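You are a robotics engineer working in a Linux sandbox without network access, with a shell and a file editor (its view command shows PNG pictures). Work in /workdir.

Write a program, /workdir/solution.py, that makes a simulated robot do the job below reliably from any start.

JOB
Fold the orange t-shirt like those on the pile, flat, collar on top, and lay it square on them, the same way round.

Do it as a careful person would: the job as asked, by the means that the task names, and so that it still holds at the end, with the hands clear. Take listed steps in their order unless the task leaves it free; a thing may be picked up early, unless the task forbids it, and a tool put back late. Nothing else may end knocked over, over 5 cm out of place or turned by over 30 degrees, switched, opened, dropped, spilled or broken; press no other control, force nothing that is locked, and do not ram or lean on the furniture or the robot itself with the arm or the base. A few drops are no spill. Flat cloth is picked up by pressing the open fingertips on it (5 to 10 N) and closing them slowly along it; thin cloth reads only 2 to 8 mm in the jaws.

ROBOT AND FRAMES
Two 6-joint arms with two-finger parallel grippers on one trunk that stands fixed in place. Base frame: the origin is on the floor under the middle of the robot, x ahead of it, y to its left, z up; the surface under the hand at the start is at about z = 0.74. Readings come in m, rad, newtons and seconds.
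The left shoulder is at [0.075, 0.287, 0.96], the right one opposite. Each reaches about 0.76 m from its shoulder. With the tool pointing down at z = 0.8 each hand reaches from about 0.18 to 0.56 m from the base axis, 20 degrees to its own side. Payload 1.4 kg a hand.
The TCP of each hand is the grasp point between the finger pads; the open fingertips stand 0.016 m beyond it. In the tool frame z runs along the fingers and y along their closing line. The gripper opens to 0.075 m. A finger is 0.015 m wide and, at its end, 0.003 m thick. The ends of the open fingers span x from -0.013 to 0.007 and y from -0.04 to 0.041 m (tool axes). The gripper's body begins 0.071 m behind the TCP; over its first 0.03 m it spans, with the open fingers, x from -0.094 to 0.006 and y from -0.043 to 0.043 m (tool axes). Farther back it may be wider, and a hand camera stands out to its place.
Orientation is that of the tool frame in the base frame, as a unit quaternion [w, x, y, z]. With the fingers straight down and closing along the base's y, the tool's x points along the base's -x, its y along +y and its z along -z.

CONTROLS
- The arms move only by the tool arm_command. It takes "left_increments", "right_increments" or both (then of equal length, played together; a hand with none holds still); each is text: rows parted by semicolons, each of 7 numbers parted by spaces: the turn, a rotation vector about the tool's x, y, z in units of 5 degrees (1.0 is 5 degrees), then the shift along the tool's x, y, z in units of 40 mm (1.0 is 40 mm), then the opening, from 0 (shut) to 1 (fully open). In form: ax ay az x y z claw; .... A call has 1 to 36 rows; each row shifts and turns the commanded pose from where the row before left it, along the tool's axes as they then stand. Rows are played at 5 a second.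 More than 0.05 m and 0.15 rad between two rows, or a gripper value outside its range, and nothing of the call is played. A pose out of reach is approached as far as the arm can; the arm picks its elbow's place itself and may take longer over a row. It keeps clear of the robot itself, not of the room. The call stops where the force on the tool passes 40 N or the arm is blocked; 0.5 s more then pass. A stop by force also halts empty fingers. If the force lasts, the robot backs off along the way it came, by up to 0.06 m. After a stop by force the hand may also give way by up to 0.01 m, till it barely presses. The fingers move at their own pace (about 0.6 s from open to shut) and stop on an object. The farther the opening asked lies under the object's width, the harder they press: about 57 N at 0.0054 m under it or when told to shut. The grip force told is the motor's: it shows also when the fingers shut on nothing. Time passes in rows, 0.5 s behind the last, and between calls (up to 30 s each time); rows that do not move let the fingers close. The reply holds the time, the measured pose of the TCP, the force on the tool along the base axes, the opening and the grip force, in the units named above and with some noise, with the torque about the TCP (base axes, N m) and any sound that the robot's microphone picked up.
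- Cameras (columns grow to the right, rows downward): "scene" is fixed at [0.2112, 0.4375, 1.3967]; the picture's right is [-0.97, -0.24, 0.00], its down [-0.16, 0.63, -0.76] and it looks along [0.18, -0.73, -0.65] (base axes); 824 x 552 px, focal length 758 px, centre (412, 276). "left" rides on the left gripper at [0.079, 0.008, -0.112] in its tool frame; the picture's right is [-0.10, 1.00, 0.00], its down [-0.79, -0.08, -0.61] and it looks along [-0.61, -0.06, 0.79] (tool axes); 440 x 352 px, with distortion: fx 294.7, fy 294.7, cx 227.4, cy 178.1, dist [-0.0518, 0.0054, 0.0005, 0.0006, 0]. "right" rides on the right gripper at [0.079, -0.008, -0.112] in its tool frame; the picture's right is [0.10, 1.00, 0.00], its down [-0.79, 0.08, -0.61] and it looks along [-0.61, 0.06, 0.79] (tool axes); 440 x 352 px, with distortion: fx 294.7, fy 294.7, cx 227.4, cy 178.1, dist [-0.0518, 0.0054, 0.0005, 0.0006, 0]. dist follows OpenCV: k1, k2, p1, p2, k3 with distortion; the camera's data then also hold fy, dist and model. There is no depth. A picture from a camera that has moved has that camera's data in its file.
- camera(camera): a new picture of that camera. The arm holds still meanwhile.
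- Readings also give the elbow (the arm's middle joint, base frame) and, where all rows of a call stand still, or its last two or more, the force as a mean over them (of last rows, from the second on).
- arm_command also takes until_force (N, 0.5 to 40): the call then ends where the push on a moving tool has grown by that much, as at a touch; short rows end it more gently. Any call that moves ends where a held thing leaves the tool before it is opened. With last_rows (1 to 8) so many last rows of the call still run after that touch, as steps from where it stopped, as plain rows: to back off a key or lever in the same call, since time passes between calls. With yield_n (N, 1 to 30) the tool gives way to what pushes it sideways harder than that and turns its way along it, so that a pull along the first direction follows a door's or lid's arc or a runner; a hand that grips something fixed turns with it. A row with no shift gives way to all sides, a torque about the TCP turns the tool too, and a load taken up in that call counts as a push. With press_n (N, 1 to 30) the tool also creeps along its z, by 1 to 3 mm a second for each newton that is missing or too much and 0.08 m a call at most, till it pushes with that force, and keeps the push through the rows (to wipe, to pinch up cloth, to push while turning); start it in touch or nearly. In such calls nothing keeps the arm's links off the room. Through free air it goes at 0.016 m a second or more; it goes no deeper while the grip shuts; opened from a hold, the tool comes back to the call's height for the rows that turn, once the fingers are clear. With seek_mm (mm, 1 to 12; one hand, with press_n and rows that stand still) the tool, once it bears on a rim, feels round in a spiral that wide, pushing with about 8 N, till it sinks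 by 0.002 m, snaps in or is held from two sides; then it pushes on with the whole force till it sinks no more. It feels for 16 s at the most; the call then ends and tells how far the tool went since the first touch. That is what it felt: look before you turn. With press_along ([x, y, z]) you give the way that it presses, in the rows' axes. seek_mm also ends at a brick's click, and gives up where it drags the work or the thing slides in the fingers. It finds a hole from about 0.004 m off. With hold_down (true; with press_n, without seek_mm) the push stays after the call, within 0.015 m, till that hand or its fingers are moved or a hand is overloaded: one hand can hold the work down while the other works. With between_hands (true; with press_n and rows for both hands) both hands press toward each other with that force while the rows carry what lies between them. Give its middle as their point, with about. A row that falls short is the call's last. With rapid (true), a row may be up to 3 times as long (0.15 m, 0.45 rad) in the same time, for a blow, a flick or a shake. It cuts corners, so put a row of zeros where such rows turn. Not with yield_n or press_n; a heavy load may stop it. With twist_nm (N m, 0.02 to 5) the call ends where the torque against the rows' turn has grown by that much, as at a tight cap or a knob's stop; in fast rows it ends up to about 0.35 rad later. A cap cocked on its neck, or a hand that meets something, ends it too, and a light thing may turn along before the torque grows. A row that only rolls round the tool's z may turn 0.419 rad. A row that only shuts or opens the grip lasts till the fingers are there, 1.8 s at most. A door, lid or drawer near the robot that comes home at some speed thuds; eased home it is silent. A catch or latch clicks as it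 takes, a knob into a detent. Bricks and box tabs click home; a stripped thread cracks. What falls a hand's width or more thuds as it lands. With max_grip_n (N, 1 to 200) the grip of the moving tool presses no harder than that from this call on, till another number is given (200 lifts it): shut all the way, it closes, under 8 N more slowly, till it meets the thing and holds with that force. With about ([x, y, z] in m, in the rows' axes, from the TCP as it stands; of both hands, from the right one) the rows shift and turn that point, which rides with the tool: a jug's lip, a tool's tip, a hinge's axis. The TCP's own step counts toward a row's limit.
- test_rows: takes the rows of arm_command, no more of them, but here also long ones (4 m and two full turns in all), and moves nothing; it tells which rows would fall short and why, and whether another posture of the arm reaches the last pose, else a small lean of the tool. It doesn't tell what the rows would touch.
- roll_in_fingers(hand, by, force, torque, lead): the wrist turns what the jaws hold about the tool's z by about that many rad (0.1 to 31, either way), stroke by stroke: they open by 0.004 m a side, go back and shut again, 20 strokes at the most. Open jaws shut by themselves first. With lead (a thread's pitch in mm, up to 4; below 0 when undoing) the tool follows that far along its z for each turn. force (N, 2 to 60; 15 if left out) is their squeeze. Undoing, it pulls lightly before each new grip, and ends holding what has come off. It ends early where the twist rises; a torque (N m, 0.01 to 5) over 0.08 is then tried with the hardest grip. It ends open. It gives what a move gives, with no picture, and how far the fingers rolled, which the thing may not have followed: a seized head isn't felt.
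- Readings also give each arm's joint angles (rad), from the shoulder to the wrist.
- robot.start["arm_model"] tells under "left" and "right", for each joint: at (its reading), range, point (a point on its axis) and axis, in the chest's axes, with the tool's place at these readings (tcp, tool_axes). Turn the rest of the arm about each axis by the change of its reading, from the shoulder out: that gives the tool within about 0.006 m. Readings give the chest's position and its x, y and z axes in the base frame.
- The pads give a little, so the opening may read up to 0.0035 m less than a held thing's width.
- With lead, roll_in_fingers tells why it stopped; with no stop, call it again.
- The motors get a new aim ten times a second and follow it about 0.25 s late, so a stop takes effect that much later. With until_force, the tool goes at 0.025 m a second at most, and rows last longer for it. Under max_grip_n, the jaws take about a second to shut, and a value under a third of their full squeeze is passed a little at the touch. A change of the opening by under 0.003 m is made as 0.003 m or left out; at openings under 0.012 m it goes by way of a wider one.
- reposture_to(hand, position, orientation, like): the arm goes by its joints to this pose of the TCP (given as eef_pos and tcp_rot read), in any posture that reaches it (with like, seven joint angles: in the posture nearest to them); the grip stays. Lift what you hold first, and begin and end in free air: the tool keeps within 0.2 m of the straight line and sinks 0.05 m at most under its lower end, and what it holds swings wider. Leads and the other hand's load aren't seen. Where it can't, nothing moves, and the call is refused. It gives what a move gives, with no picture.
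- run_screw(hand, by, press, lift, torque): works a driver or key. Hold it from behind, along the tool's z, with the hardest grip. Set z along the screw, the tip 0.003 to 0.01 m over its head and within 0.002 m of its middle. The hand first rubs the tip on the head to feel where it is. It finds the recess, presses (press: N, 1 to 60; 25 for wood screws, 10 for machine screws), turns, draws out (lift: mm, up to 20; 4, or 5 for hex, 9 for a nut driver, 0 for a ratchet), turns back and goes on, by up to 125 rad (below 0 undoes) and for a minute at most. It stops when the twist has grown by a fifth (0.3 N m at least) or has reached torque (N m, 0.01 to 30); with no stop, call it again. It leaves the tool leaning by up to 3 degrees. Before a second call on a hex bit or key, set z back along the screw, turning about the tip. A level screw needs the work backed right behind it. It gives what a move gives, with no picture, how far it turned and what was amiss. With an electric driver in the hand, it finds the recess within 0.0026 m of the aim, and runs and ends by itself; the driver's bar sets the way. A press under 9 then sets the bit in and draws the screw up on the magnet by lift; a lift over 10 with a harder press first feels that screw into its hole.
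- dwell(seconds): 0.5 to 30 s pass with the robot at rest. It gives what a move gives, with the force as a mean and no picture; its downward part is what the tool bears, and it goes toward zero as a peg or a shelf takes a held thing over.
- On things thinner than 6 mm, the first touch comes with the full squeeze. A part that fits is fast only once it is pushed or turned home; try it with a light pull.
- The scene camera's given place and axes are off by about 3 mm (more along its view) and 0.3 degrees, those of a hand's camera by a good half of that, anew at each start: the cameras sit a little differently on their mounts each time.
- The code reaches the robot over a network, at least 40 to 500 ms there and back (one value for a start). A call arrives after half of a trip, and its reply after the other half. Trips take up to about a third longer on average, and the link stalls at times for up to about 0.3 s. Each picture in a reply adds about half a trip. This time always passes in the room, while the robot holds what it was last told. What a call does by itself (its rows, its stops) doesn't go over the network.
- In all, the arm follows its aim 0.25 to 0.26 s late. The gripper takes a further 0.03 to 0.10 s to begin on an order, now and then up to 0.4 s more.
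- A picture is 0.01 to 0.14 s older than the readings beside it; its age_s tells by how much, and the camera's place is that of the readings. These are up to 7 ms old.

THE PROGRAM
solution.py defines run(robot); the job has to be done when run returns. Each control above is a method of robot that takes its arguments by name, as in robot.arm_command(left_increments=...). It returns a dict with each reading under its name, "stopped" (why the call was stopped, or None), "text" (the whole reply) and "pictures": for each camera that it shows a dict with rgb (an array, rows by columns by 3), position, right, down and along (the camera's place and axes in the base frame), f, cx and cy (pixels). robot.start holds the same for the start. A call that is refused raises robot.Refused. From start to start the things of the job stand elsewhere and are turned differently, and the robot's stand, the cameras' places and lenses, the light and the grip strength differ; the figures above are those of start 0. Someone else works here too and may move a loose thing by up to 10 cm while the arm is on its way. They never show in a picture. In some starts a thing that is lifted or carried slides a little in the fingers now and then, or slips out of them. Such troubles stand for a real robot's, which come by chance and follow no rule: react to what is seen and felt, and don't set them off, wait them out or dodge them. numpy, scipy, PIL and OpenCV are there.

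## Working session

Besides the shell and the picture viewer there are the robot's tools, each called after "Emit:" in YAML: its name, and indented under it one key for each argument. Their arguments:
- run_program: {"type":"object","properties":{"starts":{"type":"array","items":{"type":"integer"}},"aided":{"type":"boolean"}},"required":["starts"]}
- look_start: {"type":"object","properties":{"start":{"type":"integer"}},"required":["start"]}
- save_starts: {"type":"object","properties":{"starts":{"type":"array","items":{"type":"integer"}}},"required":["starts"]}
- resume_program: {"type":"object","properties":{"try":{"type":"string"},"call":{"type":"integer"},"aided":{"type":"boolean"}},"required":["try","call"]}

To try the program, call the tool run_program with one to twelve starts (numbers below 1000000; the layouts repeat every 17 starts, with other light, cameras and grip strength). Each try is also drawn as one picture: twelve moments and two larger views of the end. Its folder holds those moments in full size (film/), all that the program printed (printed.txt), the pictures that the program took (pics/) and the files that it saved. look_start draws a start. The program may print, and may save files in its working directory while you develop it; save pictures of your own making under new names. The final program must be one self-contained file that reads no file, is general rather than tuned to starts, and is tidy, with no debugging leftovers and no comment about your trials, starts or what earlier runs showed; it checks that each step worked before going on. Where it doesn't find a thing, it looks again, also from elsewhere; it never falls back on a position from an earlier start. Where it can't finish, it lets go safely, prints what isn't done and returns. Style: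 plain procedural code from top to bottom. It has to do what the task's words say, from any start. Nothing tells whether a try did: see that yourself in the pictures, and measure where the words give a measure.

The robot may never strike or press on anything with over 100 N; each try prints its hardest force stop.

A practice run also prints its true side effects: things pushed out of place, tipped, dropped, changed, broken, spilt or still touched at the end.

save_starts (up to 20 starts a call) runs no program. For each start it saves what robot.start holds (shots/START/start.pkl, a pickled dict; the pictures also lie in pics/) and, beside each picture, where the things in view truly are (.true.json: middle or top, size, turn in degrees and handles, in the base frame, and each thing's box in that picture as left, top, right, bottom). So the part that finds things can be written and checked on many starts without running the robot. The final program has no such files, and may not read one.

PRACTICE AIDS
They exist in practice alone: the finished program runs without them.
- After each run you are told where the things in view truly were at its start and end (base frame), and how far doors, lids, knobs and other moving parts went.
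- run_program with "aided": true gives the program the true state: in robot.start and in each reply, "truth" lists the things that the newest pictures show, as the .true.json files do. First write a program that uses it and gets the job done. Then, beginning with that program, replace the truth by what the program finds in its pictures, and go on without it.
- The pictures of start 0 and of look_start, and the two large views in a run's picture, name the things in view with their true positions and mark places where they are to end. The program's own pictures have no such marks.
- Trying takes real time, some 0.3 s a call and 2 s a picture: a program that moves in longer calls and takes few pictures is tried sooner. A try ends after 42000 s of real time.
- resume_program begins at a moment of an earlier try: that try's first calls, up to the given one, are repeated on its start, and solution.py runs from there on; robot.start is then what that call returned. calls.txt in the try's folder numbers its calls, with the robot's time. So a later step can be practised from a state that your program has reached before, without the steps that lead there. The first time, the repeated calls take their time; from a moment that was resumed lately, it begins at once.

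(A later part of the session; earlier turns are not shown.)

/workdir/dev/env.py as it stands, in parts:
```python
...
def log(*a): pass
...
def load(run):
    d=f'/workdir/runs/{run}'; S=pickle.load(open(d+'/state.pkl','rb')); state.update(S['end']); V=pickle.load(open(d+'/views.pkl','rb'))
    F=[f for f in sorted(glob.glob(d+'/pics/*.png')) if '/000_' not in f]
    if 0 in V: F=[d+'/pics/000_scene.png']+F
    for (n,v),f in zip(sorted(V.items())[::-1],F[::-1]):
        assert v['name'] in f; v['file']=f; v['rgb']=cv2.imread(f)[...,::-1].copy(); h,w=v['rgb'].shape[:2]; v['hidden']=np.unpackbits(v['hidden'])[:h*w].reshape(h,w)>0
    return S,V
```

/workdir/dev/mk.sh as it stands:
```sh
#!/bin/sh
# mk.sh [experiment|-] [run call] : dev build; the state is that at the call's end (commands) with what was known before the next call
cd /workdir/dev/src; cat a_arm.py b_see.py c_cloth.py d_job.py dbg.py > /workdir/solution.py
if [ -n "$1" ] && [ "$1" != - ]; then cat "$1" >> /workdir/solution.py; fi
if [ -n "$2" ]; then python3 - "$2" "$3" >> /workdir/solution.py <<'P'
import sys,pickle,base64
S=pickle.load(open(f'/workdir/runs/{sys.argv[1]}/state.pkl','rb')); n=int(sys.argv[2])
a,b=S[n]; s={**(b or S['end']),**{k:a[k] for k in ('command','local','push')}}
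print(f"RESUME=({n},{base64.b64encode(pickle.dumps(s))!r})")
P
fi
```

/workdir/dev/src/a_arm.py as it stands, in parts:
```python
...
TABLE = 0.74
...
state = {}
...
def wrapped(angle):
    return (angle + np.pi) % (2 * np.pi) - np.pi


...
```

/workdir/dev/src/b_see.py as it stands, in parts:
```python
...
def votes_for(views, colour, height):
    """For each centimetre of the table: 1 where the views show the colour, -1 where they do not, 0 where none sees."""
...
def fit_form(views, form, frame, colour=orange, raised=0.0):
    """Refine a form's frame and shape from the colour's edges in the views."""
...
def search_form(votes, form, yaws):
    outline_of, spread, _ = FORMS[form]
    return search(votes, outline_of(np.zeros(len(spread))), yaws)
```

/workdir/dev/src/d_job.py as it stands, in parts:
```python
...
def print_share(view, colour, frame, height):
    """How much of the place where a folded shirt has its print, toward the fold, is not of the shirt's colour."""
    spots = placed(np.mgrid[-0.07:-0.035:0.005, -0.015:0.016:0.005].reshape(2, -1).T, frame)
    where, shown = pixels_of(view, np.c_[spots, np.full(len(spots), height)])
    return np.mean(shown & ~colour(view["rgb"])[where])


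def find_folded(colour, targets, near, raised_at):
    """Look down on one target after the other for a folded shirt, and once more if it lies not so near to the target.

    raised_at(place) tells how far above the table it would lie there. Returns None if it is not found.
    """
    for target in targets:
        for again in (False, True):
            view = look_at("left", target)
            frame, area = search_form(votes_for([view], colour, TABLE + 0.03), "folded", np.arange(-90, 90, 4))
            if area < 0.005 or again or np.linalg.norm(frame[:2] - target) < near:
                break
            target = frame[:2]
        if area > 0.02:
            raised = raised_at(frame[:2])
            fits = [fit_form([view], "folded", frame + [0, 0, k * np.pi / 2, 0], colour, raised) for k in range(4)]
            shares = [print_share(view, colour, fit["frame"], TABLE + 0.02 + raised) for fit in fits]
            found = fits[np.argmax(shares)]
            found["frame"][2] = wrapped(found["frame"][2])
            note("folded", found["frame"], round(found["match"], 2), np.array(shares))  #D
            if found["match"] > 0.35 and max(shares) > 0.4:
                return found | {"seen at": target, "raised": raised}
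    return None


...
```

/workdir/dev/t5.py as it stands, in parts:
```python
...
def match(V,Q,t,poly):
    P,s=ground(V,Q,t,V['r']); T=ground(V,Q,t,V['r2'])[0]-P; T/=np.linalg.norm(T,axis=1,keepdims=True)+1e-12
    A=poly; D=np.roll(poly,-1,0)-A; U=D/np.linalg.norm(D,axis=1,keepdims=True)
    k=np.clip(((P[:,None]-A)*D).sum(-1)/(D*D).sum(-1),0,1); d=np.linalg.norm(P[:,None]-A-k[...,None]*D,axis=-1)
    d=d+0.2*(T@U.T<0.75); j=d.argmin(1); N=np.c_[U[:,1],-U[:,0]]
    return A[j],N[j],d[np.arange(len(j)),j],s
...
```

```bash
cd /workdir/dev && cat fake.py; cat src/dbg.py; cat src/x64.py; cat env.py; cat fin.py
```

```text
# dry run: a stand-in robot that follows commands exactly and draws ideal results, to catch crashes, bad rows and collisions
import sys,os,pickle,numpy as np,cv2
from scipy.spatial.transform import Rotation as Rot
sys.path.insert(0,'/workdir/dev'); from vis0 import truths,project,frame
def RR(q): return Rot.from_quat([*q[1:],q[0]]).as_matrix()
PILES={0:(.383,.349,-5),1:(.422,.395,-4),2:(.388,.411,29),3:(.501,.345,-6),4:(.45,.527,3),5:(.362,.375,0),6:(.526,.375,-25),7:(.435,.427,1),8:(.303,.45,14),9:(.503,.432,22),10:(.535,.381,-18),11:(.399,.404,21),12:(.442,.472,-1),13:(.427,.36,-27),14:(.461,.351,-9),15:(.515,.451,18),16:(.356,.334,-8)}
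class Fake:
    Refused=RuntimeError; fake=1
    def __init__(s,i,G):
        s.G=G; s.start=pickle.load(open(f'/workdir/shots/{i}/start.pkl','rb')); s.T=truths(i); s.c={}; s.start['truth']=[]; s.r=dict(s.start); s.r['text']='t: 0'; s.r['pictures']={}
        o,u,v=frame(s.T['orange t-shirt']); s.frame=np.r_[o[:2],np.arctan2(u[1],u[0]),1]; s.form='flat'; s.z=0; p=PILES[i]; s.pile=np.array([p[0],p[1],np.radians(p[2]),1]); s.worst={}
        s.pose={h:(np.array(s.r[h+'_eef_pos']),RR(s.r[h+'_tcp_rot']),0.075) for h in ('left','right')}
    def arm_command(s,**k):
        r=dict(s.r); r['stopped']=None; G=s.G
        rows={h:k[h+'_increments'].split(';') for h in ('left','right') if h+'_increments' in k}; n=len(next(iter(rows.values()))); assert n<=36 and all(len(v)==n for v in rows.values())
        for j in range(n):
            for h in rows:
                a=np.array(rows[h][j].split(),float); assert np.linalg.norm(a[:3])*np.radians(5)<0.1501 and np.linalg.norm(a[3:6])*0.04<0.0501 and 0<=a[6]<=1,(h,a)
                p,R,_=s.pose[h]; s.pose[h]=(p+R@a[3:6]*0.04,R@Rot.from_rotvec(np.radians(a[:3]*5)).as_matrix(),a[6]*0.075)
            keep=G['state']['local'],G['state']['offsets']; G['state']['local']={h:np.zeros(3) for h in s.pose}; G['state']['offsets']={h:np.zeros(6) for h in s.pose}
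            F={h:G['strains'](h,*s.pose[h]) for h in s.pose}; G['state']['local'],G['state']['offsets']=keep
            for key,val in (('arms',G['overlaps'](F['left'][1],F['right'][1]).max()),*[(f'r{q}',max(F[h][0][q] for h in F)) for q in range(6)],('stand',max(F[h][0][6:28].max() for h in F)),('wall',(F['left'][1][0][:,1]+F['left'][1][1]).max()-0.68)):
                if val>s.worst.get(key,(-9,))[0]: s.worst[key]=(round(float(val),3),G['state']['robot'].n+1 if hasattr(G['state']['robot'],'n') else 0)
        for h in rows:
            p,R,g=s.pose[h]; low=G['tip_of']((p,R,g))[2]; p=p+[0,0,max(0,0.743-low)]; q=Rot.from_matrix(R).as_quat(); r[h+'_eef_pos']=list(p); r[h+'_tcp_rot']=[q[3],*q[:3]]; r[h+'_finger_gap']=max(0.007,g)
        r['t']+=0.2*n+0.7; s.r=r; return r
    def camera(s,camera):
        p=dict(s.start['pictures'][camera]); G=s.G
        if camera!='scene':
            P0,R0,P1,R1=np.array(s.start[camera+'_eef_pos']),RR(s.start[camera+'_tcp_rot']),np.array(s.r[camera+'_eef_pos']),RR(s.r[camera+'_tcp_rot']); Q=R1@R0.T
            p['position']=P1+Q@(p['position']-P0)
            for k in ('right','down','along'): p[k]=Q@p[k]
        im=np.full(p['rgb'].shape,140,'u1'); f,sp,z=G['FORMS'][s.form]; a=np.linspace(0,6.28,12)
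        for O,fr,z,c in ((G['folded_outline'](np.array([-.008,-.003,.015])),s.pile,0.773,(70,100,150)),(np.c_[np.cos(a),np.sin(a)]*.028-[.052,0],s.pile,0.78,(60,60,60)),(f(np.zeros(len(sp))),s.frame,z+s.z,(220,120,60))):
            O=np.vstack([np.linspace(a,b,20) for a,b in zip(O,np.roll(O,-1,0))]); W=np.c_[G['placed'](O,fr),np.full(len(O),z)]
            ok=(W-p['position'])@p['along']>0.45*np.linalg.norm(W-p['position'],axis=1)
            if ok.sum()>2: cv2.fillPoly(im,[np.clip(project(p,W[ok]),-5000,5000).astype('i4')],c)
        p['rgb']=im; return {'pictures':{camera:p}}
def dry(i,quiet):
    G={'__name__':'sol'}
    if quiet: G['print']=lambda *a: (print(*a) if 'EXC' in str(a) or 'ot done' in str(a) or 'rying' in str(a) else None)
    exec(compile(open('/workdir/solution.py').read(),'solution.py','exec'),G); f=Fake(i,G); G['SAG'][:]=0
    def hook(name,after):
        if name not in G: return
        g=G[name]
        def w(*a): r=g(*a); after(*a); return r
        G[name]=w
    def side(shirt,side,*a): f.form='half' if side>0 else 'strip'; f.frame=np.r_[f.frame[:3],1]-[0.008,0,0,0]
    def half(shirt): f.form='folded'; f.frame=np.r_[G['placed']([0.12,0],f.frame),f.frame[2]+np.pi,1]
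    def slid(a,b,*c): f.frame=b+(b-a)*[0,0,0,0]+([0.02,0,0.1,0] if abs(G['wrapped'](b[2]-a[2]))>1 else 0)
    def on(*a): f.frame=f.pile+[0,-0.02,0,0]; f.z=0.041
    hook('slide_strip',lambda fr:setattr(f,'frame',np.r_[np.clip(f.frame[0],0.18,0.214),f.frame[1:]])); hook('fold_side',side); hook('fold_in_half',half); hook('slide_folded',slid); hook('draw_on_pile',on); hook('nudge',lambda *a:setattr(f,'frame',f.pile.copy()))
    g=G['work_frame']
    fs=G['fold_side']
    def fs2(shirt,side,goal,*a): fs(shirt,side,goal,*a); f.frame=np.r_[goal[:3],1]-[0.008,0,0,0]
    G['fold_side']=fs2
    os.chdir('/tmp')
    try: G['run'](f)
    except Exception:
        if not quiet: raise
    print(i,f.form,f"t={f.r['t']:.0f}",{k:v for k,v in f.worst.items() if v[0]>0.003})
if __name__=='__main__':
    L=[int(a) for a in sys.argv[1:]] or range(17)
    for i in L: dry(i,len(L)>1)


import time, pickle, copy, base64
np.set_printoptions(precision=3, suppress=True, linewidth=170)
LOG=[]; SNAP={}; T0=time.time(); TXT=[]; TRUTH={}
def log(*a): TXT.append(' '.join(str(k) for k in a))
def note(*a):
    log('##',*a)
    if a[0] in ('EXC','!!','off'): print(f"[{state['robot'].n}]",*a)
def snap(): return copy.deepcopy({k:v for k,v in state.items() if k not in('robot','reply')})
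class Spy:
    def __init__(s,robot,n=0): s.r=robot; s.start=robot.start; s.Refused=robot.Refused; s.n=n
    def __getattr__(s,name):
        def call(**k):
            import sys
            SNAP[s.n]=(SNAP.get(s.n,(snap(),))[0],snap())
            r=getattr(s.r,name)(**k); s.n+=1; SNAP[s.n]=(snap(),None)
            f=sys._getframe(1); tags=[]
            while f and len(tags)<4 and f.f_code.co_name not in ('run','_run'): tags.append(f.f_code.co_name); f=f.f_back
            tag='<'.join(t for t in tags if t not in ('move','take_view','job'))
            LOG.append((s.n,tag,{k:v for k,v in r.items() if k!='pictures'},state['command'].copy())); TRUTH.update({t['name']:t for t in r.get('truth',[])})
            if name=='arm_command':
                for h in HANDS:
                    if h+'_increments' in k:
                        c=state['command'][h]; p=np.array(r[h+'_eef_pos']); w,x,y,z=r[h+'_tcp_rot']; R=Rotation.from_quat([x,y,z,w]).as_matrix()
                        log(f"[{s.n}] {tag} t={r['t']:.1f} w={time.time()-T0:.0f} n={k[h+'_increments'].count(';')+1} {h[0]} tip={tip_of((p,R,r[h+'_finger_gap'])).round(3)} err={((p-c[0])*1000).round()} F={np.round(r[h+'_ft_force'])} gap={r[h+'_finger_gap']} gf={r[h+'_finger_force']:.0f}")
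                extra=[l for l in r['text'].split('\n') if not l.startswith(('left_','right_','chest','t:','left j','right j','stops so far'))]
                if extra: note('!!',extra)
            else: log(f"[{s.n}] {tag} {name} {k} w={time.time()-T0:.0f}")
            return r
        return call
VIEWS={}
_make_view=make_view
def make_view(name,picture):
    v=_make_view(name,picture); VIEWS[state['robot'].n]=v; return v
def dump():
    pickle.dump(LOG,open('log.pkl','wb')); SNAP['end']=snap(); pickle.dump(SNAP,open('state.pkl','wb')); open('log.txt','w').write('\n'.join(TXT)+'\n')
    pickle.dump({n:{k:x for k,x in v.items() if k!='rgb'}|{'hidden':np.packbits(v['hidden'])} for n,v in VIEWS.items()},open('views.pkl','wb'))
RESUME=None; _run=run
def after(): pass
def job(): lay_on_pile(state['shirt'],state['table'])
def run(robot):
    spy=Spy(robot,RESUME[0] if RESUME else 0)
    try:
        if RESUME:
            begin(spy); state.update(pickle.loads(base64.b64decode(RESUME[1]))); job()
        else: _run(spy)
        after()
    except Exception as e:
        import traceback; note('EXC',repr(e),[f'{f.name}:{f.lineno}' for f in traceback.extract_tb(e.__traceback__)[1:]])
        if type(robot).__name__=='Fake': raise
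    finally: dump()
def show(cam='scene'):
    take_view(cam); log('    ',[(k['name'][7:11],k['centre'],k['yaw']+90,k['tilt']) for k in TRUTH.values() if 'yaw' in k], [(k['corners'],k['top_z'],k.get('own_corners'),k.get('neck')) for k in TRUTH.values() if 'corners' in k])
def inspect(frame,hand='left',z=0.79,dirs=(0,60,120,180,270)):
    mount = orthonormal(np.array([[-0.1 * SIDE[hand], 1, 0], [-0.79, -0.08 * SIDE[hand], -0.61],[-0.61, -0.06 * SIDE[hand], 0.79]]).T)
    for d in dirs:
        dd,el,r,roll=(a.ravel() for a in np.meshgrid(np.radians(d+np.degrees(frame[2])+np.arange(-30,31,10)),np.radians(np.arange(15,56,5)),[0.24,0.28,0.32],np.radians(np.arange(0,360,15))))
        off=np.c_[np.cos(dd)*np.cos(el),np.sin(dd)*np.cos(el),np.sin(el)]; cam=np.r_[frame[:2],z]+r[:,None]*off; along=-off
        down=unit(-UP+along*along[:,2:]); down=down*np.cos(roll)[:,None]+np.cross(along,down)*np.sin(roll)[:,None]
        axes=np.stack([np.cross(down,along),down,along],-1)@mount.T; places=cam-axes@np.array([0.079,0.008*SIDE[hand],-0.112])
        f,b=strains(hand,places,axes,OPEN); ang=joints(hand,places,axes)[0]
        good=(f<-0.004).all(1)&(np.abs(ang[:,3:])<[1.42,1.4,1.93]).all(1)&(places[:,0]>0.2)&((b[0][...,2]-b[1]).min(1)>0.84)&((b[0][...,1]+b[1]).max(1)<max(0.62,frame[1]+0.2))
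        if not good.any(): log('no inspect',d); continue
        k=np.where(good,-el-0.5*np.abs(wrapped(dd-np.radians(d)-frame[2]))-0.1*np.abs(wrapped(roll)),-99).argmax()
        p,R,g=aim_of(hand)
        travel({hand:(np.r_[frame[:2]-[0.05,0],1.0],tool(0,20),OPEN)}); travel({hand:(places[k],axes[k],OPEN)}); take_view(hand)
B0={}
def tell(label,cam='left'):
    cam and take_view(cam); b=[k for k in TRUTH.values() if 'blue' in k['name']]; o=[k for k in TRUTH.values() if 'corners' in k]
    if not b or not o: return
    b,o=b[0],o[0]; b0=B0.setdefault('b',b); fr=np.r_[b0['centre'][:2],np.radians(b0['yaw']+90),1]; f=lambda p:(within(p,fr)*1000).round().astype(int).tolist()
    C=[f(c)+[round((c[2]-0.74)*1000)] for c in o['corners']]; m=np.mean(C,0); C.sort(key=lambda c:np.arctan2(c[1]-m[1],c[0]-m[0]))
    t=f"{label} blue {f(b['centre'])} {b['yaw']-b0['yaw']:.0f} {C} sep {np.linalg.norm(np.subtract(*o['own_corners'][:2]))*1e3:.0f} top {o['top_z']}"; print(t); log('TELL',t)

def after():
    place=state["pile"]["frame"]; yaw=np.degrees(place[2])
    inspect(place,dirs=(230,))
    def g(a,c,h): return np.r_[placed([a,c],place),PILE_TOP+h],tool(yaw),OPEN
    travel(poses_for({"left":g(-0.09,0,0.12)}))
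    for a,c in ((-0.09,-0.04),(-0.09,0.0),(-0.09,0.04)):
        move(plan({"left":[g(a,c,h) for h in (0.07,0.03,0.01,0.0,0.0)]},{"left":(8,4,1)}))
        move(plan({"left":[g(a,c,h) for h in (0.03,0.07)]},{"left":(8,4,1)}))
    travel({"left":look_pose("left",state["pile"]["seen at"])}); tell("pat")
    inspect(place,dirs=(230,))
import sys,pickle,numpy as np
def note(*a): print(*a)
def log(*a): pass
def show(*a): pass
for f in ('a_arm','b_see','c_cloth','d_job'): exec(open(f'/workdir/dev/src/{f}.py').read())
np.set_printoptions(precision=3,suppress=True,linewidth=170)
state.update(offsets={h:SAG.copy() for h in HANDS},local={h:np.zeros(3) for h in HANDS},push={h:np.zeros(3) for h in HANDS})
import glob
def load(run):
    d=f'/workdir/runs/{run}'; S=pickle.load(open(d+'/state.pkl','rb')); state.update(S['end']); V=pickle.load(open(d+'/views.pkl','rb'))
    F=[f for f in sorted(glob.glob(d+'/pics/*.png')) if '/000_' not in f]
    if 0 in V: F=[d+'/pics/000_scene.png']+F
    for (n,v),f in zip(sorted(V.items())[::-1],F[::-1]):
        assert v['name'] in f; v['file']=f; v['rgb']=cv2.imread(f)[...,::-1].copy(); h,w=v['rgb'].shape[:2]; v['hidden']=np.unpackbits(v['hidden'])[:h*w].reshape(h,w)>0
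    return S,V
# fin.py out size runs... : final top views, rectified about the pile, with the true blue (cyan) and grey (white) rectangles
from env import *
import re,glob
out,S=sys.argv[1],int(sys.argv[2]); ims=[]
for d in [k for a in sys.argv[3:] for k in sorted(glob.glob('/workdir/runs/'+a))]:
    run=d.split('/')[-1]; St,V=load(run); state.update(St['end']); T=open(d+'/log.txt').read().split('\n')
    ns=[int(m.group(1)) for l in T for m in [re.match(r"\[(\d+)\] look_at<(?:see_folded|find_folded<find_folded_shirt)",l)] if m]
    if not ns or 'pile' not in state: continue
    v=V[ns[-1]]; f=state['pile']['frame']; h=0.165
    G=placed(np.stack(np.meshgrid(np.linspace(h,-h,S),np.linspace(h,-h,S),indexing='ij'),-1),f)
    pix=project(v,np.concatenate([G,np.full((S,S,1),0.79)],-1),camera_pose(v)).astype('f4'); im=cv2.remap(v['rgb'],pix[...,0],pix[...,1],cv2.INTER_CUBIC)
    im=np.clip(im*(235.0/np.percentile(im,98)),0,255).astype('u1')
    r=np.array([[.122,.1075],[.122,-.1075],[-.122,-.1075],[-.122,.1075]])
    cv2.polylines(im,[np.round((h-r[:,::-1])/2/h*S).astype('i4')],True,(0,255,255),1)
    cv2.putText(im,run,(4,14),0,0.5,(255,255,0),1,cv2.LINE_AA); ims.append(im[...,::-1])
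cols=4 if len(ims)>6 else 3
rows=[np.hstack(ims[i:i+cols]) for i in range(0,len(ims),cols)]; W=max(r.shape[1] for r in rows)
cv2.imwrite(out,np.vstack([np.pad(r,((0,0),(0,W-r.shape[1]),(0,0))) for r in rows]))
```

```bash
cd /workdir/dev && python3 - <<'P'
s=open('fake.py').read()
s=s.replace("(f(np.zeros(len(sp))),s.frame,z+s.z,(220,120,60))):","(f(np.zeros(len(sp))),s.frame,z+s.z,(220,120,60)))+(((np.c_[np.cos(a),np.sin(a)]*.028-[.052,0],s.frame,0.76+s.z,(60,60,60)),) if s.form=='folded' else ()):")
s=s.replace("f.frame=f.pile+[0,-0.02,0,0]","f.frame=f.pile+[0,-0.005,0,0]")
open('fake.py','w').write(s)
P
./mk.sh - && time python3 fake.py
```

```text
0 folded t=210 {}
1 folded t=206 {}
2 folded t=205 {}
3 folded t=209 {'r1': (0.005, 42)}
4 folded t=226 {'r1': (0.005, 20), 'wall': (0.006, 118)}
5 folded t=213 {}
6 folded t=208 {'r1': (0.004, 42)}
7 folded t=204 {}
8 folded t=205 {}
9 folded t=205 {}
10 folded t=227 {}
11 folded t=206 {'r1': (0.004, 42)}
12 folded t=206 {}
13 folded t=210 {'r1': (0.005, 42)}
14 folded t=207 {}
15 folded t=213 {'r1': (0.005, 20)}
16 folded t=207 {}
real	1m57.054s
user	2m7.189s
sys	0m1.195s
```

```bash
cd /workdir/dev && cat > t40.py <<'P'
# print_share on recorded looks at the folded orange shirt and pile
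from env import *
import re,glob,env
env_note=note
for d in [k for a in sys.argv[1:] for k in sorted(glob.glob('/workdir/runs/'+a))]:
    run=d.split('/')[-1]; St,V=load(run); T=open(d+'/log.txt').read().split('\n')
    out=[]
    for l in T:
        m=re.match(r"\[(\d+)\] look_at<(see_folded|find_pile|find_folded)",l)
        if not m or int(m.group(1)) not in V: continue
        n=int(m.group(1)); v=V[n]; colour=blue if 'find_pile' in l else orange
        frame,area=search_form(votes_for([v],colour,TABLE+0.03),"folded",np.arange(-90,90,4))
        if area<0.02: out.append(f"{n}:{colour.__name__[0]} area {area:.3f}"); continue
        raised=0.021 if colour is blue else 0.041*(np.linalg.norm(frame[:2]-state['pile']['frame'][:2])<0.12)
        globals()['note']=lambda *a:0; env.note=lambda *a:0
        fits=[fit_form([v],"folded",frame+[0,0,k*np.pi/2,0],colour,raised) for k in range(4)]
        sh=[print_share(v,colour,f['frame'],TABLE+0.02+raised) for f in fits]; k=np.argmax(sh)
        out.append(f"{n}:{colour.__name__[0]} m{fits[k]['match']:.2f} {sorted(np.round(sh,2).tolist())[::-1][:2]} y{np.degrees(wrapped(fits[k]['frame'][2])):.0f}")
    print(run,' | '.join(out))
P
python3 t40.py '072*' '071*'
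```

```text
072_start22 13:b m0.73 [0.39, 0.0] y-1 | 15:b m0.79 [0.91, 0.0] y1 | 86:o m0.91 [0.54, 0.0] y3 | 88:b m0.81 [0.93, 0.0] y-1 | 102:o m0.90 [0.62, 0.0] y-3
072_start33 13:b m0.75 [0.45, 0.0] y-10 | 15:b m0.86 [0.86, 0.0] y-7 | 85:o m0.86 [0.95, 0.0] y-12 | 87:b m0.87 [0.88, 0.0] y-7 | 100:o m0.89 [0.96, 0.0] y-5
072_start34 13:b m0.82 [0.89, 0.0] y-4 | 15:b m0.76 [0.88, 0.0] y-4 | 84:o m0.92 [0.79, 0.0] y-5 | 86:b m0.80 [0.91, 0.0] y-5 | 100:o m0.66 [0.77, 0.0] y-9
072_start35 13:b m0.83 [0.93, 0.0] y-5 | 15:b m0.82 [0.84, 0.0] y-3 | 84:o m0.93 [0.91, 0.0] y-9 | 86:b m0.82 [0.84, 0.0] y-3 | 99:o m0.75 [0.71, 0.0] y-5
072_start36 13:b m0.68 [0.8, 0.0] y29 | 15:b m0.80 [0.89, 0.0] y28 | 88:o m0.92 [0.91, 0.0] y26 | 90:b m0.82 [0.91, 0.0] y28 | 107:o m0.89 [0.82, 0.0] y29
072_start40 13:b m0.80 [0.89, 0.0] y-25 | 15:b m0.80 [0.89, 0.0] y-25 | 84:o m0.81 [0.82, 0.0] y-30 | 86:b m0.82 [0.91, 0.0] y-25 | 99:o m0.86 [0.71, 0.0] y-28
072_start42 13:b m0.81 [0.95, 0.0] y15 | 15:b m0.85 [0.98, 0.0] y13 | 84:o m0.90 [0.7, 0.0] y25 | 86:b m0.84 [0.98, 0.0] y13 | 104:o m0.79 [0.88, 0.0] y18
072_start44 13:b m0.79 [0.91, 0.0] y-21 | 15:b m0.85 [0.91, 0.0] y-20 | 118:o m0.85 [0.7, 0.0] y-20 | 120:b m0.83 [0.91, 0.0] y-20 | 133:o m0.67 [0.79, 0.0] y-22
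072_start46 13:b m0.82 [0.95, 0.0] y-3 | 15:b m0.83 [0.95, 0.0] y-1 | 84:o m0.80 [0.7, 0.0] y2 | 86:b m0.82 [0.91, 0.0] y-1 | 103:o m0.86 [0.7, 0.0] y3
072_start47 13:b m0.80 [0.84, 0.0] y-25 | 15:b m0.83 [0.88, 0.0] y-27 | 132:o m0.85 [0.79, 0.0] y-25 | 134:b m0.84 [0.93, 0.0] y-27 | 147:o m0.88 [0.64, 0.0] y-27
072_start48 13:b m0.82 [0.91, 0.0] y-8 | 15:b m0.82 [0.91, 0.0] y-9 | 84:o m0.90 [0.86, 0.0] y-11 | 86:b m0.83 [0.93, 0.0] y-9 | 99:o m0.95 [0.82, 0.0] y-9
072_start49 13:b m0.76 [0.8, 0.0] y21 | 15:b m0.82 [0.95, 0.0] y18 | 82:o m0.88 [0.79, 0.0] y21 | 84:b m0.81 [0.93, 0.0] y18 | 102:o m0.85 [0.79, 0.0] y23
071_start22 13:b m0.73 [0.39, 0.0] y-1 | 15:b m0.79 [0.91, 0.0] y1 | 86:o m0.89 [0.91, 0.0] y2 | 88:b m0.84 [0.95, 0.0] y-2 | 113:o m0.60 [0.88, 0.0] y-3
071_start33 13:b m0.75 [0.45, 0.0] y-10 | 15:b m0.84 [0.84, 0.0] y-7 | 85:o m0.83 [0.71, 0.0] y-11 | 87:b m0.86 [0.89, 0.0] y-7 | 111:o m0.79 [0.86, 0.0] y-3
071_start34 13:b m0.84 [0.93, 0.0] y-4 | 15:b m0.84 [0.82, 0.0] y-2 | 84:o m0.90 [0.98, 0.0] y-4 | 86:b m0.86 [0.91, 0.0] y-5 | 111:o m0.75 [1.0, 0.0] y-6
071_start35 13:b m0.82 [0.93, 0.0] y-5 | 15:b m0.84 [0.8, 0.0] y-3 | 84:o m0.91 [0.98, 0.0] y-17 | 86:b m0.87 [0.91, 0.0] y-6 | 110:o m0.81 [0.95, 0.0] y-11
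071_start36 13:b m0.66 [0.86, 0.0] y29 | 15:b m0.80 [0.89, 0.0] y29 | 96:o m0.86 [1.0, 0.0] y28 | 98:b m0.84 [0.91, 0.0] y28 | 122:o m0.72 [0.91, 0.0] y27
071_start40 13:b m0.84 [0.89, 0.0] y-25 | 15:b m0.84 [0.89, 0.0] y-25 | 84:o m0.88 [0.98, 0.0] y-28 | 86:b m0.83 [0.89, 0.0] y-24 | 110:o m0.77 [0.8, 0.0] y-24
071_start42 13:b m0.80 [0.96, 0.0] y15 | 15:b m0.86 [0.98, 0.0] y13 | 84:o m0.88 [0.95, 0.0] y20 | 86:b m0.86 [0.98, 0.0] y13 | 99:o m0.89 [0.96, 0.0] y17 | 106:o m0.95 [0.96, 0.0] y14 | 108:b m0.87 [0.98, 0.0] y12 | 133:o m0.87 [0.91, 0.0] y11
071_start44 13:b m0.76 [0.93, 0.0] y-21 | 15:b m0.85 [0.93, 0.0] y-19 | 108:o m0.86 [0.86, 0.0] y-16 | 110:b m0.84 [0.93, 0.0] y-18 | 134:o m0.75 [1.0, 0.0] y-13
071_start46 13:b m0.84 [0.95, 0.0] y-3 | 15:b m0.84 [0.93, 0.0] y-1 | 84:o m0.90 [0.96, 0.0] y-6 | 86:b m0.81 [0.93, 0.0] y-0 | 110:o m0.73 [0.88, 0.0] y0
071_start47 13:b m0.80 [0.82, 0.0] y-25 | 15:b m0.82 [0.89, 0.0] y-27 | 109:o m0.71 [0.64, 0.0] y-33 | 111:b m0.80 [0.89, 0.0] y-26 | 135:o m0.77 [0.64, 0.0] y-27
071_start48 13:b m0.80 [0.89, 0.0] y-9 | 15:b m0.83 [0.91, 0.0] y-9 | 85:o m0.87 [0.91, 0.0] y-11 | 87:b m0.84 [0.91, 0.0] y-9 | 111:o m0.87 [0.91, 0.0] y-5
071_start49 13:b m0.80 [0.8, 0.0] y20 | 15:b m0.82 [0.95, 0.0] y18 | 83:o m0.90 [0.84, 0.0] y21 | 85:b m0.82 [0.93, 0.0] y19 | 110:o m0.60 [0.82, 0.0] y23
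```

```bash
cd /workdir/dev && sed -i 's/max(shares) > 0.4/max(shares) > 0.25/' src/d_job.py && ./mk.sh x64.py
```

```text
(no output)
```

Emit:
run_program:
  starts: [54,55,58,60,62,71,72,75,77,79]
  aided: true

```text
start 54: the program ran to its end; ended at 312 s after 151 calls; force stops 0; side effects: none; picture: runs/073_start54/film.png
truly, at the start (base frame, m): orange t-shirt middle [0.514, -0.114, 0.742], its own corners (two of the hem, then the upper outer ends) [[0.252, -0.293, 0.742], [0.257, 0.071, 0.742], [0.644, 0.158, 0.743], [0.637, -0.39, 0.743]], the middle of its top edge [0.738, -0.117, 0.742], 100% lying open; folded blue t-shirt middle [0.501, 0.345, 0.771], turned -96.0 degrees; folded grey t-shirt middle [0.502, 0.341, 0.75], turned -97.0 degrees
truly, at the end (base frame, m): orange t-shirt middle [0.495, 0.353, 0.795], its own corners (two of the hem, then the upper outer ends) [[0.605, 0.378, 0.794], [0.603, 0.306, 0.789], [0.492, 0.337, 0.788], [0.473, 0.37, 0.786]], the middle of its top edge [0.611, 0.348, 0.785], 27% lying open; folded blue t-shirt middle [0.498, 0.353, 0.771], turned -96.0 degrees; folded grey t-shirt middle [0.502, 0.341, 0.75], turned -97.0 degrees
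[90] off shoulders 0.0032 0.0032
[103] off [  -0.104   -0.09  -173.943]
[112] off [-0.011 -0.016 -2.413]
start blue [0, 0] 0 [[-138, -380, 13], [74, -393, 18], [91, -200, 10], [-129, -188, 15]] sep 24 top 0.777
[118] off gap 0.0078
[132] off climb -0.006 0.005 0.01
high blue [-4, 8] 0 [[-117, -104, 37], [90, -124, 43], [108, -26, 175], [-93, 41, 166]] sep 79 top 0.969
[136] off pile [-0.002  0.003 -0.96 ] [0.22  0.216]
end blue [-4, 8] 0 [[-118, -84, 53], [104, -101, 44], [103, 104, 69], [-105, 108, 51]] sep 72 top 0.828
The t-shirt lies folded on the pile.
pat blue [-4, 8] 0 [[-118, -83, 53], [103, -101, 44], [102, 104, 68], [-109, 107, 47]] sep 72 top 0.825

start 55: the program ran to its end; ended at 268 s after 138 calls; force stops 0; side effects: none; picture: runs/073_start55/film.png
truly, at the start (base frame, m): orange t-shirt middle [0.507, 0.004, 0.742], its own corners (two of the hem, then the upper outer ends) [[0.251, -0.184, 0.742], [0.243, 0.18, 0.743], [0.628, 0.281, 0.743], [0.64, -0.268, 0.743]], the middle of its top edge [0.731, 0.009, 0.742], 100% lying open
truly, at the end (base frame, m): orange t-shirt middle [0.449, 0.527, 0.795], its own corners (two of the hem, then the upper outer ends) [[0.542, 0.561, 0.788], [0.57, 0.509, 0.788], [0.489, 0.546, 0.79], [0.459, 0.517, 0.788]], the middle of its top edge [0.556, 0.542, 0.788], 27% lying open; folded blue t-shirt middle [0.45, 0.527, 0.771], turned -87.0 degrees; folded grey t-shirt middle [0.453, 0.53, 0.75], turned -88.0 degrees
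[77] off shoulders 0.0027 0.0035
[90] off [  -0.118   -0.23  -177.507]
[99] off [-0.008 -0.005  0.204]
start blue [0, 0] 0 [[-119, -377, 14], [95, -386, 13], [104, -188, 12], [-118, -185, 16]] sep 26 top 0.787
[105] off gap 0.0076
[119] off climb -0.001 0.0 0.0
high blue [0, 0] 0 [[-103, -124, 33], [93, -130, 40], [91, -1, 172], [-96, 21, 159]] sep 62 top 0.963
[123] off pile [0.001 0.    0.328] [0.215 0.219]
end blue [0, 0] 0 [[-104, -97, 55], [101, -108, 48], [103, 94, 47], [-102, 94, 54]] sep 59 top 0.829
The t-shirt lies folded on the pile.
pat blue [0, 0] 0 [[-106, -95, 54], [101, -108, 48], [102, 94, 47], [-107, 94, 50]] sep 59 top 0.824

start 58: the program ran to its end; ended at 263 s after 127 calls; force stops 0; side effects: none; picture: runs/073_start58/film.png
truly, at the start (base frame, m): orange t-shirt middle [0.456, -0.009, 0.742], its own corners (two of the hem, then the upper outer ends) [[0.211, -0.21, 0.742], [0.183, 0.154, 0.742], [0.562, 0.275, 0.743], [0.603, -0.273, 0.743]], the middle of its top edge [0.679, 0.008, 0.742], 100% lying open; folded blue t-shirt middle [0.435, 0.427, 0.771], turned -89.0 degrees; folded grey t-shirt middle [0.435, 0.429, 0.75], turned -90.0 degrees
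truly, at the end (base frame, m): orange t-shirt middle [0.427, 0.427, 0.794], its own corners (two of the hem, then the upper outer ends) [[0.53, 0.462, 0.79], [0.549, 0.408, 0.789], [0.474, 0.453, 0.787], [0.382, 0.442, 0.788]], the middle of its top edge [0.536, 0.428, 0.791], 27% lying open; folded blue t-shirt middle [0.435, 0.427, 0.771], turned -89.0 degrees; folded grey t-shirt middle [0.435, 0.429, 0.75], turned -90.0 degrees
[65] off shoulders 0.0031 0.0035
[78] off [  -0.13    -0.17  -177.572]
[87] off [-0.005  0.004 -0.702]
start blue [0, 0] 0 [[-111, -367, 14], [115, -358, 12], [113, -179, 9], [-114, -175, 20]] sep 28 top 0.778
[94] off gap 0.0072
[108] off climb -0.008 0.0 0.0
high blue [0, 0] 0 [[-98, -137, 43], [117, -109, 29], [75, 29, 146], [-111, 14, 163]] sep 61 top 0.951
[112] off pile [-0.006 -0.005 -0.591] [0.219 0.214]
end blue [0, 0] 0 [[-108, -99, 54], [117, -97, 43], [92, 86, 43], [-110, 93, 57]] sep 57 top 0.823
The t-shirt lies folded on the pile.
pat blue [0, 0] 0 [[-110, -97, 54], [117, -97, 43], [92, 86, 43], [-114, 92, 51]] sep 57 top 0.823

start 60: the program ran to its end; ended at 245 s after 129 calls; force stops 0; side effects: none; picture: runs/073_start60/film.png
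truly, at the start (base frame, m): orange t-shirt middle [0.447, -0.016, 0.742], its own corners (two of the hem, then the upper outer ends) [[0.176, -0.181, 0.742], [0.2, 0.183, 0.742], [0.591, 0.25, 0.743], [0.556, -0.298, 0.743]], the middle of its top edge [0.67, -0.03, 0.742], 100% lying open; folded blue t-shirt middle [0.503, 0.432, 0.771], turned -68.0 degrees; folded grey t-shirt middle [0.504, 0.435, 0.75], turned -70.0 degrees
truly, at the end (base frame, m): orange t-shirt middle [0.494, 0.444, 0.795], its own corners (two of the hem, then the upper outer ends) [[0.558, 0.554, 0.793], [0.62, 0.487, 0.788], [0.522, 0.466, 0.791], [0.501, 0.437, 0.786]], the middle of its top edge [0.562, 0.518, 0.787], 28% lying open; folded blue t-shirt middle [0.489, 0.448, 0.771], turned -66.0 degrees; folded grey t-shirt middle [0.504, 0.435, 0.75], turned -70.0 degrees
[65] off shoulders 0.003 0.0032
[78] off [ -0.284  -0.035 153.949]
[87] off [0.012 0.003 4.518]
start blue [0, 0] 0 [[-145, -376, 10], [92, -337, 8], [72, -163, 2], [-163, -187, 26]] sep 33 top 0.774
[94] off gap 0.0071
[108] off climb -0.009 0.017 0.024
high blue [-7, 20] 2 [[-84, -118, 39], [116, -88, 52], [112, -10, 89], [-88, 35, 155]] sep 103 top 0.991
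[113] off pile [0.004 0.018 9.838] [0.227 0.222]
end blue [-7, 20] 2 [[-93, -97, 53], [133, -50, 25], [81, 138, 37], [-111, 96, 46]] sep 91 top 0.829
Not done: the folded t-shirt does not lie square on the pile (it is off by up to 2.7 cm and 10 degrees).
pat blue [-7, 20] 2 [[-86, -102, 53], [133, -50, 25], [80, 137, 37], [-114, 92, 44]] sep 91 top 0.826

start 62: the program ran to its end; ended at 256 s after 129 calls; force stops 0; side effects: none; picture: runs/073_start62/film.png
truly, at the start (base frame, m): orange t-shirt middle [0.481, -0.057, 0.742], its own corners (two of the hem, then the upper outer ends) [[0.204, -0.212, 0.742], [0.241, 0.151, 0.742], [0.635, 0.203, 0.743], [0.579, -0.343, 0.743]], the middle of its top edge [0.704, -0.08, 0.742], 100% lying open; folded blue t-shirt middle [0.399, 0.404, 0.771], turned -69.0 degrees; folded grey t-shirt middle [0.401, 0.408, 0.75], turned -70.0 degrees
truly, at the end (base frame, m): orange t-shirt middle [0.39, 0.407, 0.795], its own corners (two of the hem, then the upper outer ends) [[0.476, 0.494, 0.787], [0.499, 0.434, 0.79], [0.391, 0.404, 0.794], [0.363, 0.407, 0.786]], the middle of its top edge [0.494, 0.447, 0.793], 27% lying open; folded blue t-shirt middle [0.399, 0.404, 0.771], turned -69.0 degrees; folded grey t-shirt middle [0.401, 0.408, 0.75], turned -70.0 degrees
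[68] off shoulders 0.0034 0.0028
[81] off [ -0.208  -0.071 159.   ]
[90] off [-0.016  0.001  3.904]
start blue [0, 0] 0 [[-118, -375, 14], [109, -348, 11], [88, -167, 11], [-132, -186, 13]] sep 28 top 0.778
[96] off gap 0.0076
[110] off climb -0.002 0.0 0.0
high blue [0, 0] 0 [[-98, -130, 39], [100, -120, 41], [85, 18, 170], [-101, 18, 165]] sep 67 top 0.955
[114] off pile [-0.     0.002  2.534] [0.22  0.212]
end blue [0, 0] 0 [[-104, -95, 54], [100, -96, 56], [92, 110, 41], [-111, 97, 60]] sep 64 top 0.824
The t-shirt lies folded on the pile.
pat blue [0, 0] 0 [[-107, -94, 52], [99, -96, 56], [92, 110, 41], [-121, 95, 58]] sep 64 top 0.821

start 71: the program ran to its end; ended at 263 s after 141 calls; force stops 0; side effects: none; picture: runs/073_start71/film.png
truly, at the start (base frame, m): orange t-shirt middle [0.514, -0.114, 0.742], its own corners (two of the hem, then the upper outer ends) [[0.252, -0.293, 0.742], [0.257, 0.071, 0.742], [0.644, 0.158, 0.743], [0.637, -0.39, 0.743]], the middle of its top edge [0.738, -0.117, 0.742], 100% lying open; folded blue t-shirt middle [0.501, 0.345, 0.771], turned -96.0 degrees; folded grey t-shirt middle [0.502, 0.341, 0.75], turned -97.0 degrees
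truly, at the end (base frame, m): orange t-shirt middle [0.504, 0.358, 0.793], its own corners (two of the hem, then the upper outer ends) [[0.607, 0.395, 0.786], [0.625, 0.246, 0.761], [0.562, 0.284, 0.789], [0.482, 0.374, 0.795]], the middle of its top edge [0.61, 0.376, 0.789], 30% lying open; folded grey t-shirt middle [0.502, 0.341, 0.75], turned -97.0 degrees; folded blue t-shirt middle [0.499, 0.372, 0.771], turned -91.0 degrees
[79] off shoulders 0.0031 0.0037
[92] off [  -0.107   -0.081 -172.724]
[101] off [-0.014 -0.018 -2.969]
start blue [0, 0] 0 [[-134, -383, 1], [94, -376, 2], [95, -206, 2], [-128, -192, 24]] sep 12 top 0.78
[107] off gap 0.0077
[121] off climb -0.007 0.029 0.025
high blue [-6, 19] 3 [[-95, -110, 50], [129, -114, 8], [89, -4, 191], [-103, 18, 193]] sep 162 top 0.987
[126] off pile [0.002 0.013 4.336] [0.213 0.223]
end blue [-5, 27] 5 [[-88, -86, 65], [130, -102, 9], [90, 121, 84], [-113, 114, 57]] sep 152 top 0.827
The t-shirt lies folded on the pile.
pat blue [-5, 27] 5 [[-98, -77, 52], [130, -102, 9], [90, 123, 83], [-115, 113, 54]] sep 152 top 0.826

start 72: the program ran to its end; ended at 270 s after 138 calls; force stops 0; side effects: none; picture: runs/073_start72/film.png
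truly, at the start (base frame, m): orange t-shirt middle [0.507, 0.004, 0.742], its own corners (two of the hem, then the upper outer ends) [[0.251, -0.184, 0.742], [0.243, 0.18, 0.743], [0.628, 0.281, 0.743], [0.64, -0.268, 0.743]], the middle of its top edge [0.731, 0.009, 0.742], 100% lying open; folded blue t-shirt middle [0.45, 0.527, 0.771], turned -87.0 degrees; folded grey t-shirt middle [0.453, 0.53, 0.75], turned -88.0 degrees
truly, at the end (base frame, m): orange t-shirt middle [0.445, 0.532, 0.794], its own corners (two of the hem, then the upper outer ends) [[0.55, 0.58, 0.796], [0.573, 0.513, 0.797], [0.473, 0.56, 0.797], [0.449, 0.543, 0.786]], the middle of its top edge [0.548, 0.55, 0.788], 28% lying open; folded blue t-shirt middle [0.444, 0.541, 0.771], turned -86.0 degrees; folded grey t-shirt middle [0.453, 0.53, 0.75], turned -88.0 degrees
[76] off shoulders 0.0027 0.0031
[89] off [  -0.131   -0.233 -173.674]
[98] off [-0.007 -0.003 -0.406]
start blue [0, 0] 0 [[-126, -379, 7], [109, -362, 2], [106, -182, 8], [-129, -190, 21]] sep 26 top 0.783
[104] off gap 0.0073
[118] off climb -0.006 0.005 0.014
high blue [-5, 13] 1 [[-99, -121, 25], [105, -111, 42], [84, 18, 176], [-96, 25, 150]] sep 71 top 0.972
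[122] off pile [0.001 0.007 0.086] [0.222 0.232]
end blue [-5, 14] 1 [[-107, -102, 48], [122, -87, 37], [99, 110, 43], [-105, 92, 55]] sep 71 top 0.829
Not done: the folded t-shirt does not lie square on the pile (it is off by up to 2.6 cm and 0 degrees).
pat blue [-5, 14] 1 [[-108, -99, 46], [121, -87, 37], [99, 110, 43], [-103, 100, 57]] sep 71 top 0.823

start 75: the program ran to its end; ended at 249 s after 129 calls; force stops 0; side effects: none; picture: runs/073_start75/film.png
truly, at the start (base frame, m): orange t-shirt middle [0.456, -0.009, 0.742], its own corners (two of the hem, then the upper outer ends) [[0.211, -0.21, 0.742], [0.183, 0.154, 0.742], [0.562, 0.275, 0.743], [0.603, -0.273, 0.743]], the middle of its top edge [0.679, 0.008, 0.742], 100% lying open; folded blue t-shirt middle [0.435, 0.427, 0.771], turned -89.0 degrees; folded grey t-shirt middle [0.435, 0.429, 0.75], turned -90.0 degrees
truly, at the end (base frame, m): orange t-shirt middle [0.447, 0.469, 0.791], its own corners (two of the hem, then the upper outer ends) [[0.547, 0.528, 0.782], [0.575, 0.439, 0.759], [0.509, 0.478, 0.787], [0.403, 0.483, 0.792]], the middle of its top edge [0.553, 0.496, 0.786], 27% lying open; folded grey t-shirt middle [0.435, 0.429, 0.75], turned -90.0 degrees; folded blue t-shirt middle [0.42, 0.487, 0.771], turned -75.0 degrees
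[65] off shoulders 0.0032 0.0024
[78] off [  -0.119   -0.175 -175.723]
[87] off [-0.012 -0.001 -8.462]
start blue [0, 0] 0 [[-130, -348, 26], [100, -367, 13], [120, -185, 4], [-108, -159, 20]] sep 30 top 0.778
[94] off gap 0.0072
[108] off climb -0.009 0.03 0.052
high blue [-12, 46] 9 [[-82, -95, 42], [119, -75, 38], [98, 25, 192], [-90, 34, 188]] sep 104 top 0.992
[113] off pile [0.015 0.039 6.924] [0.22  0.219]
end blue [-14, 60] 14 [[-74, -66, 62], [143, -40, 6], [111, 153, 40], [-103, 124, 55]] sep 96 top 0.823
Not done: the folded t-shirt does not lie square on the pile (it is off by up to 4.7 cm and 7 degrees).
pat blue [-14, 60] 14 [[-74, -65, 60], [143, -40, 6], [111, 153, 39], [-105, 123, 53]] sep 96 top 0.822

start 77: the program ran to its end; ended at 307 s after 137 calls; force stops 0; side effects: none; picture: runs/073_start77/film.png
truly, at the start (base frame, m): orange t-shirt middle [0.447, -0.016, 0.742], its own corners (two of the hem, then the upper outer ends) [[0.176, -0.181, 0.742], [0.2, 0.183, 0.742], [0.591, 0.25, 0.743], [0.556, -0.298, 0.743]], the middle of its top edge [0.67, -0.03, 0.742], 100% lying open; folded blue t-shirt middle [0.503, 0.432, 0.771], turned -68.0 degrees; folded grey t-shirt middle [0.504, 0.435, 0.75], turned -70.0 degrees
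truly, at the end (base frame, m): orange t-shirt middle [0.498, 0.441, 0.795], its own corners (two of the hem, then the upper outer ends) [[0.578, 0.524, 0.802], [0.611, 0.485, 0.788], [0.526, 0.487, 0.792], [0.495, 0.428, 0.788]], the middle of its top edge [0.583, 0.496, 0.799], 26% lying open; folded blue t-shirt middle [0.49, 0.444, 0.771], turned -67.0 degrees; folded grey t-shirt middle [0.504, 0.435, 0.75], turned -70.0 degrees
[66] off shoulders 0.0038 0.0032
[79] off [ -0.293  -0.067 153.623]
[88] off [ 0.014  0.015 12.482]
[97] off [0.004 0.007 0.18 ]
start blue [0, 0] 0 [[-152, -361, 8], [88, -344, 11], [86, -172, 4], [-152, -169, 8]] sep 22 top 0.774
[104] off gap 0.0065
[118] off climb -0.009 0.005 0.02
high blue [-8, 16] 1 [[-95, -115, 22], [111, -107, 34], [83, 33, 160], [-78, 48, 123]] sep 62 top 0.961
[122] off pile [0.001 0.009 8.562] [0.227 0.209]
end blue [-8, 16] 1 [[-99, -96, 45], [131, -66, 36], [91, 109, 44], [-98, 98, 47]] sep 53 top 0.83
The t-shirt lies folded on the pile.
pat blue [-8, 16] 1 [[-99, -96, 43], [131, -66, 36], [91, 109, 44], [-102, 93, 45]] sep 53 top 0.826

start 79: the program ran to its end; ended at 257 s after 127 calls; force stops 0; side effects: none; picture: runs/073_start79/film.png
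truly, at the start (base frame, m): orange t-shirt middle [0.481, -0.057, 0.742], its own corners (two of the hem, then the upper outer ends) [[0.204, -0.212, 0.742], [0.241, 0.151, 0.742], [0.635, 0.203, 0.743], [0.579, -0.343, 0.743]], the middle of its top edge [0.704, -0.08, 0.742], 100% lying open; folded blue t-shirt middle [0.399, 0.404, 0.771], turned -69.0 degrees; folded grey t-shirt middle [0.401, 0.408, 0.75], turned -70.0 degrees
truly, at the end (base frame, m): orange t-shirt middle [0.387, 0.401, 0.794], its own corners (two of the hem, then the upper outer ends) [[0.465, 0.487, 0.795], [0.512, 0.426, 0.794], [0.417, 0.43, 0.787], [0.373, 0.393, 0.786]], the middle of its top edge [0.483, 0.453, 0.788], 29% lying open; folded blue t-shirt middle [0.399, 0.404, 0.771], turned -69.0 degrees; folded grey t-shirt middle [0.401, 0.408, 0.75], turned -70.0 degrees
[66] off shoulders 0.0027 0.0035
[79] off [ -0.216  -0.078 160.243]
[88] off [-0.017 -0.007 10.835]
start blue [0, 0] 0 [[-105, -405, 11], [120, -348, 5], [76, -161, 7], [-145, -201, 19]] sep 47 top 0.777
[94] off gap 0.007
[108] off climb -0.005 0.0 0.0
high blue [0, 0] 0 [[-108, -137, 22], [118, -111, 18], [87, 6, 172], [-95, 37, 144]] sep 79 top 0.961
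[112] off pile [-0.005 -0.     3.293] [0.222 0.219]
end blue [0, 0] 0 [[-109, -114, 55], [122, -95, 37], [88, 113, 40], [-109, 100, 56]] sep 76 top 0.827
The t-shirt lies folded on the pile.
pat blue [0, 0] 0 [[-109, -114, 53], [121, -94, 37], [87, 113, 39], [-119, 96, 49]] sep 77 top 0.822
```

```bash
cd /workdir/dev && python3 fin.py /tmp/f.png 400 '073*'
```

```text
(no output)
```

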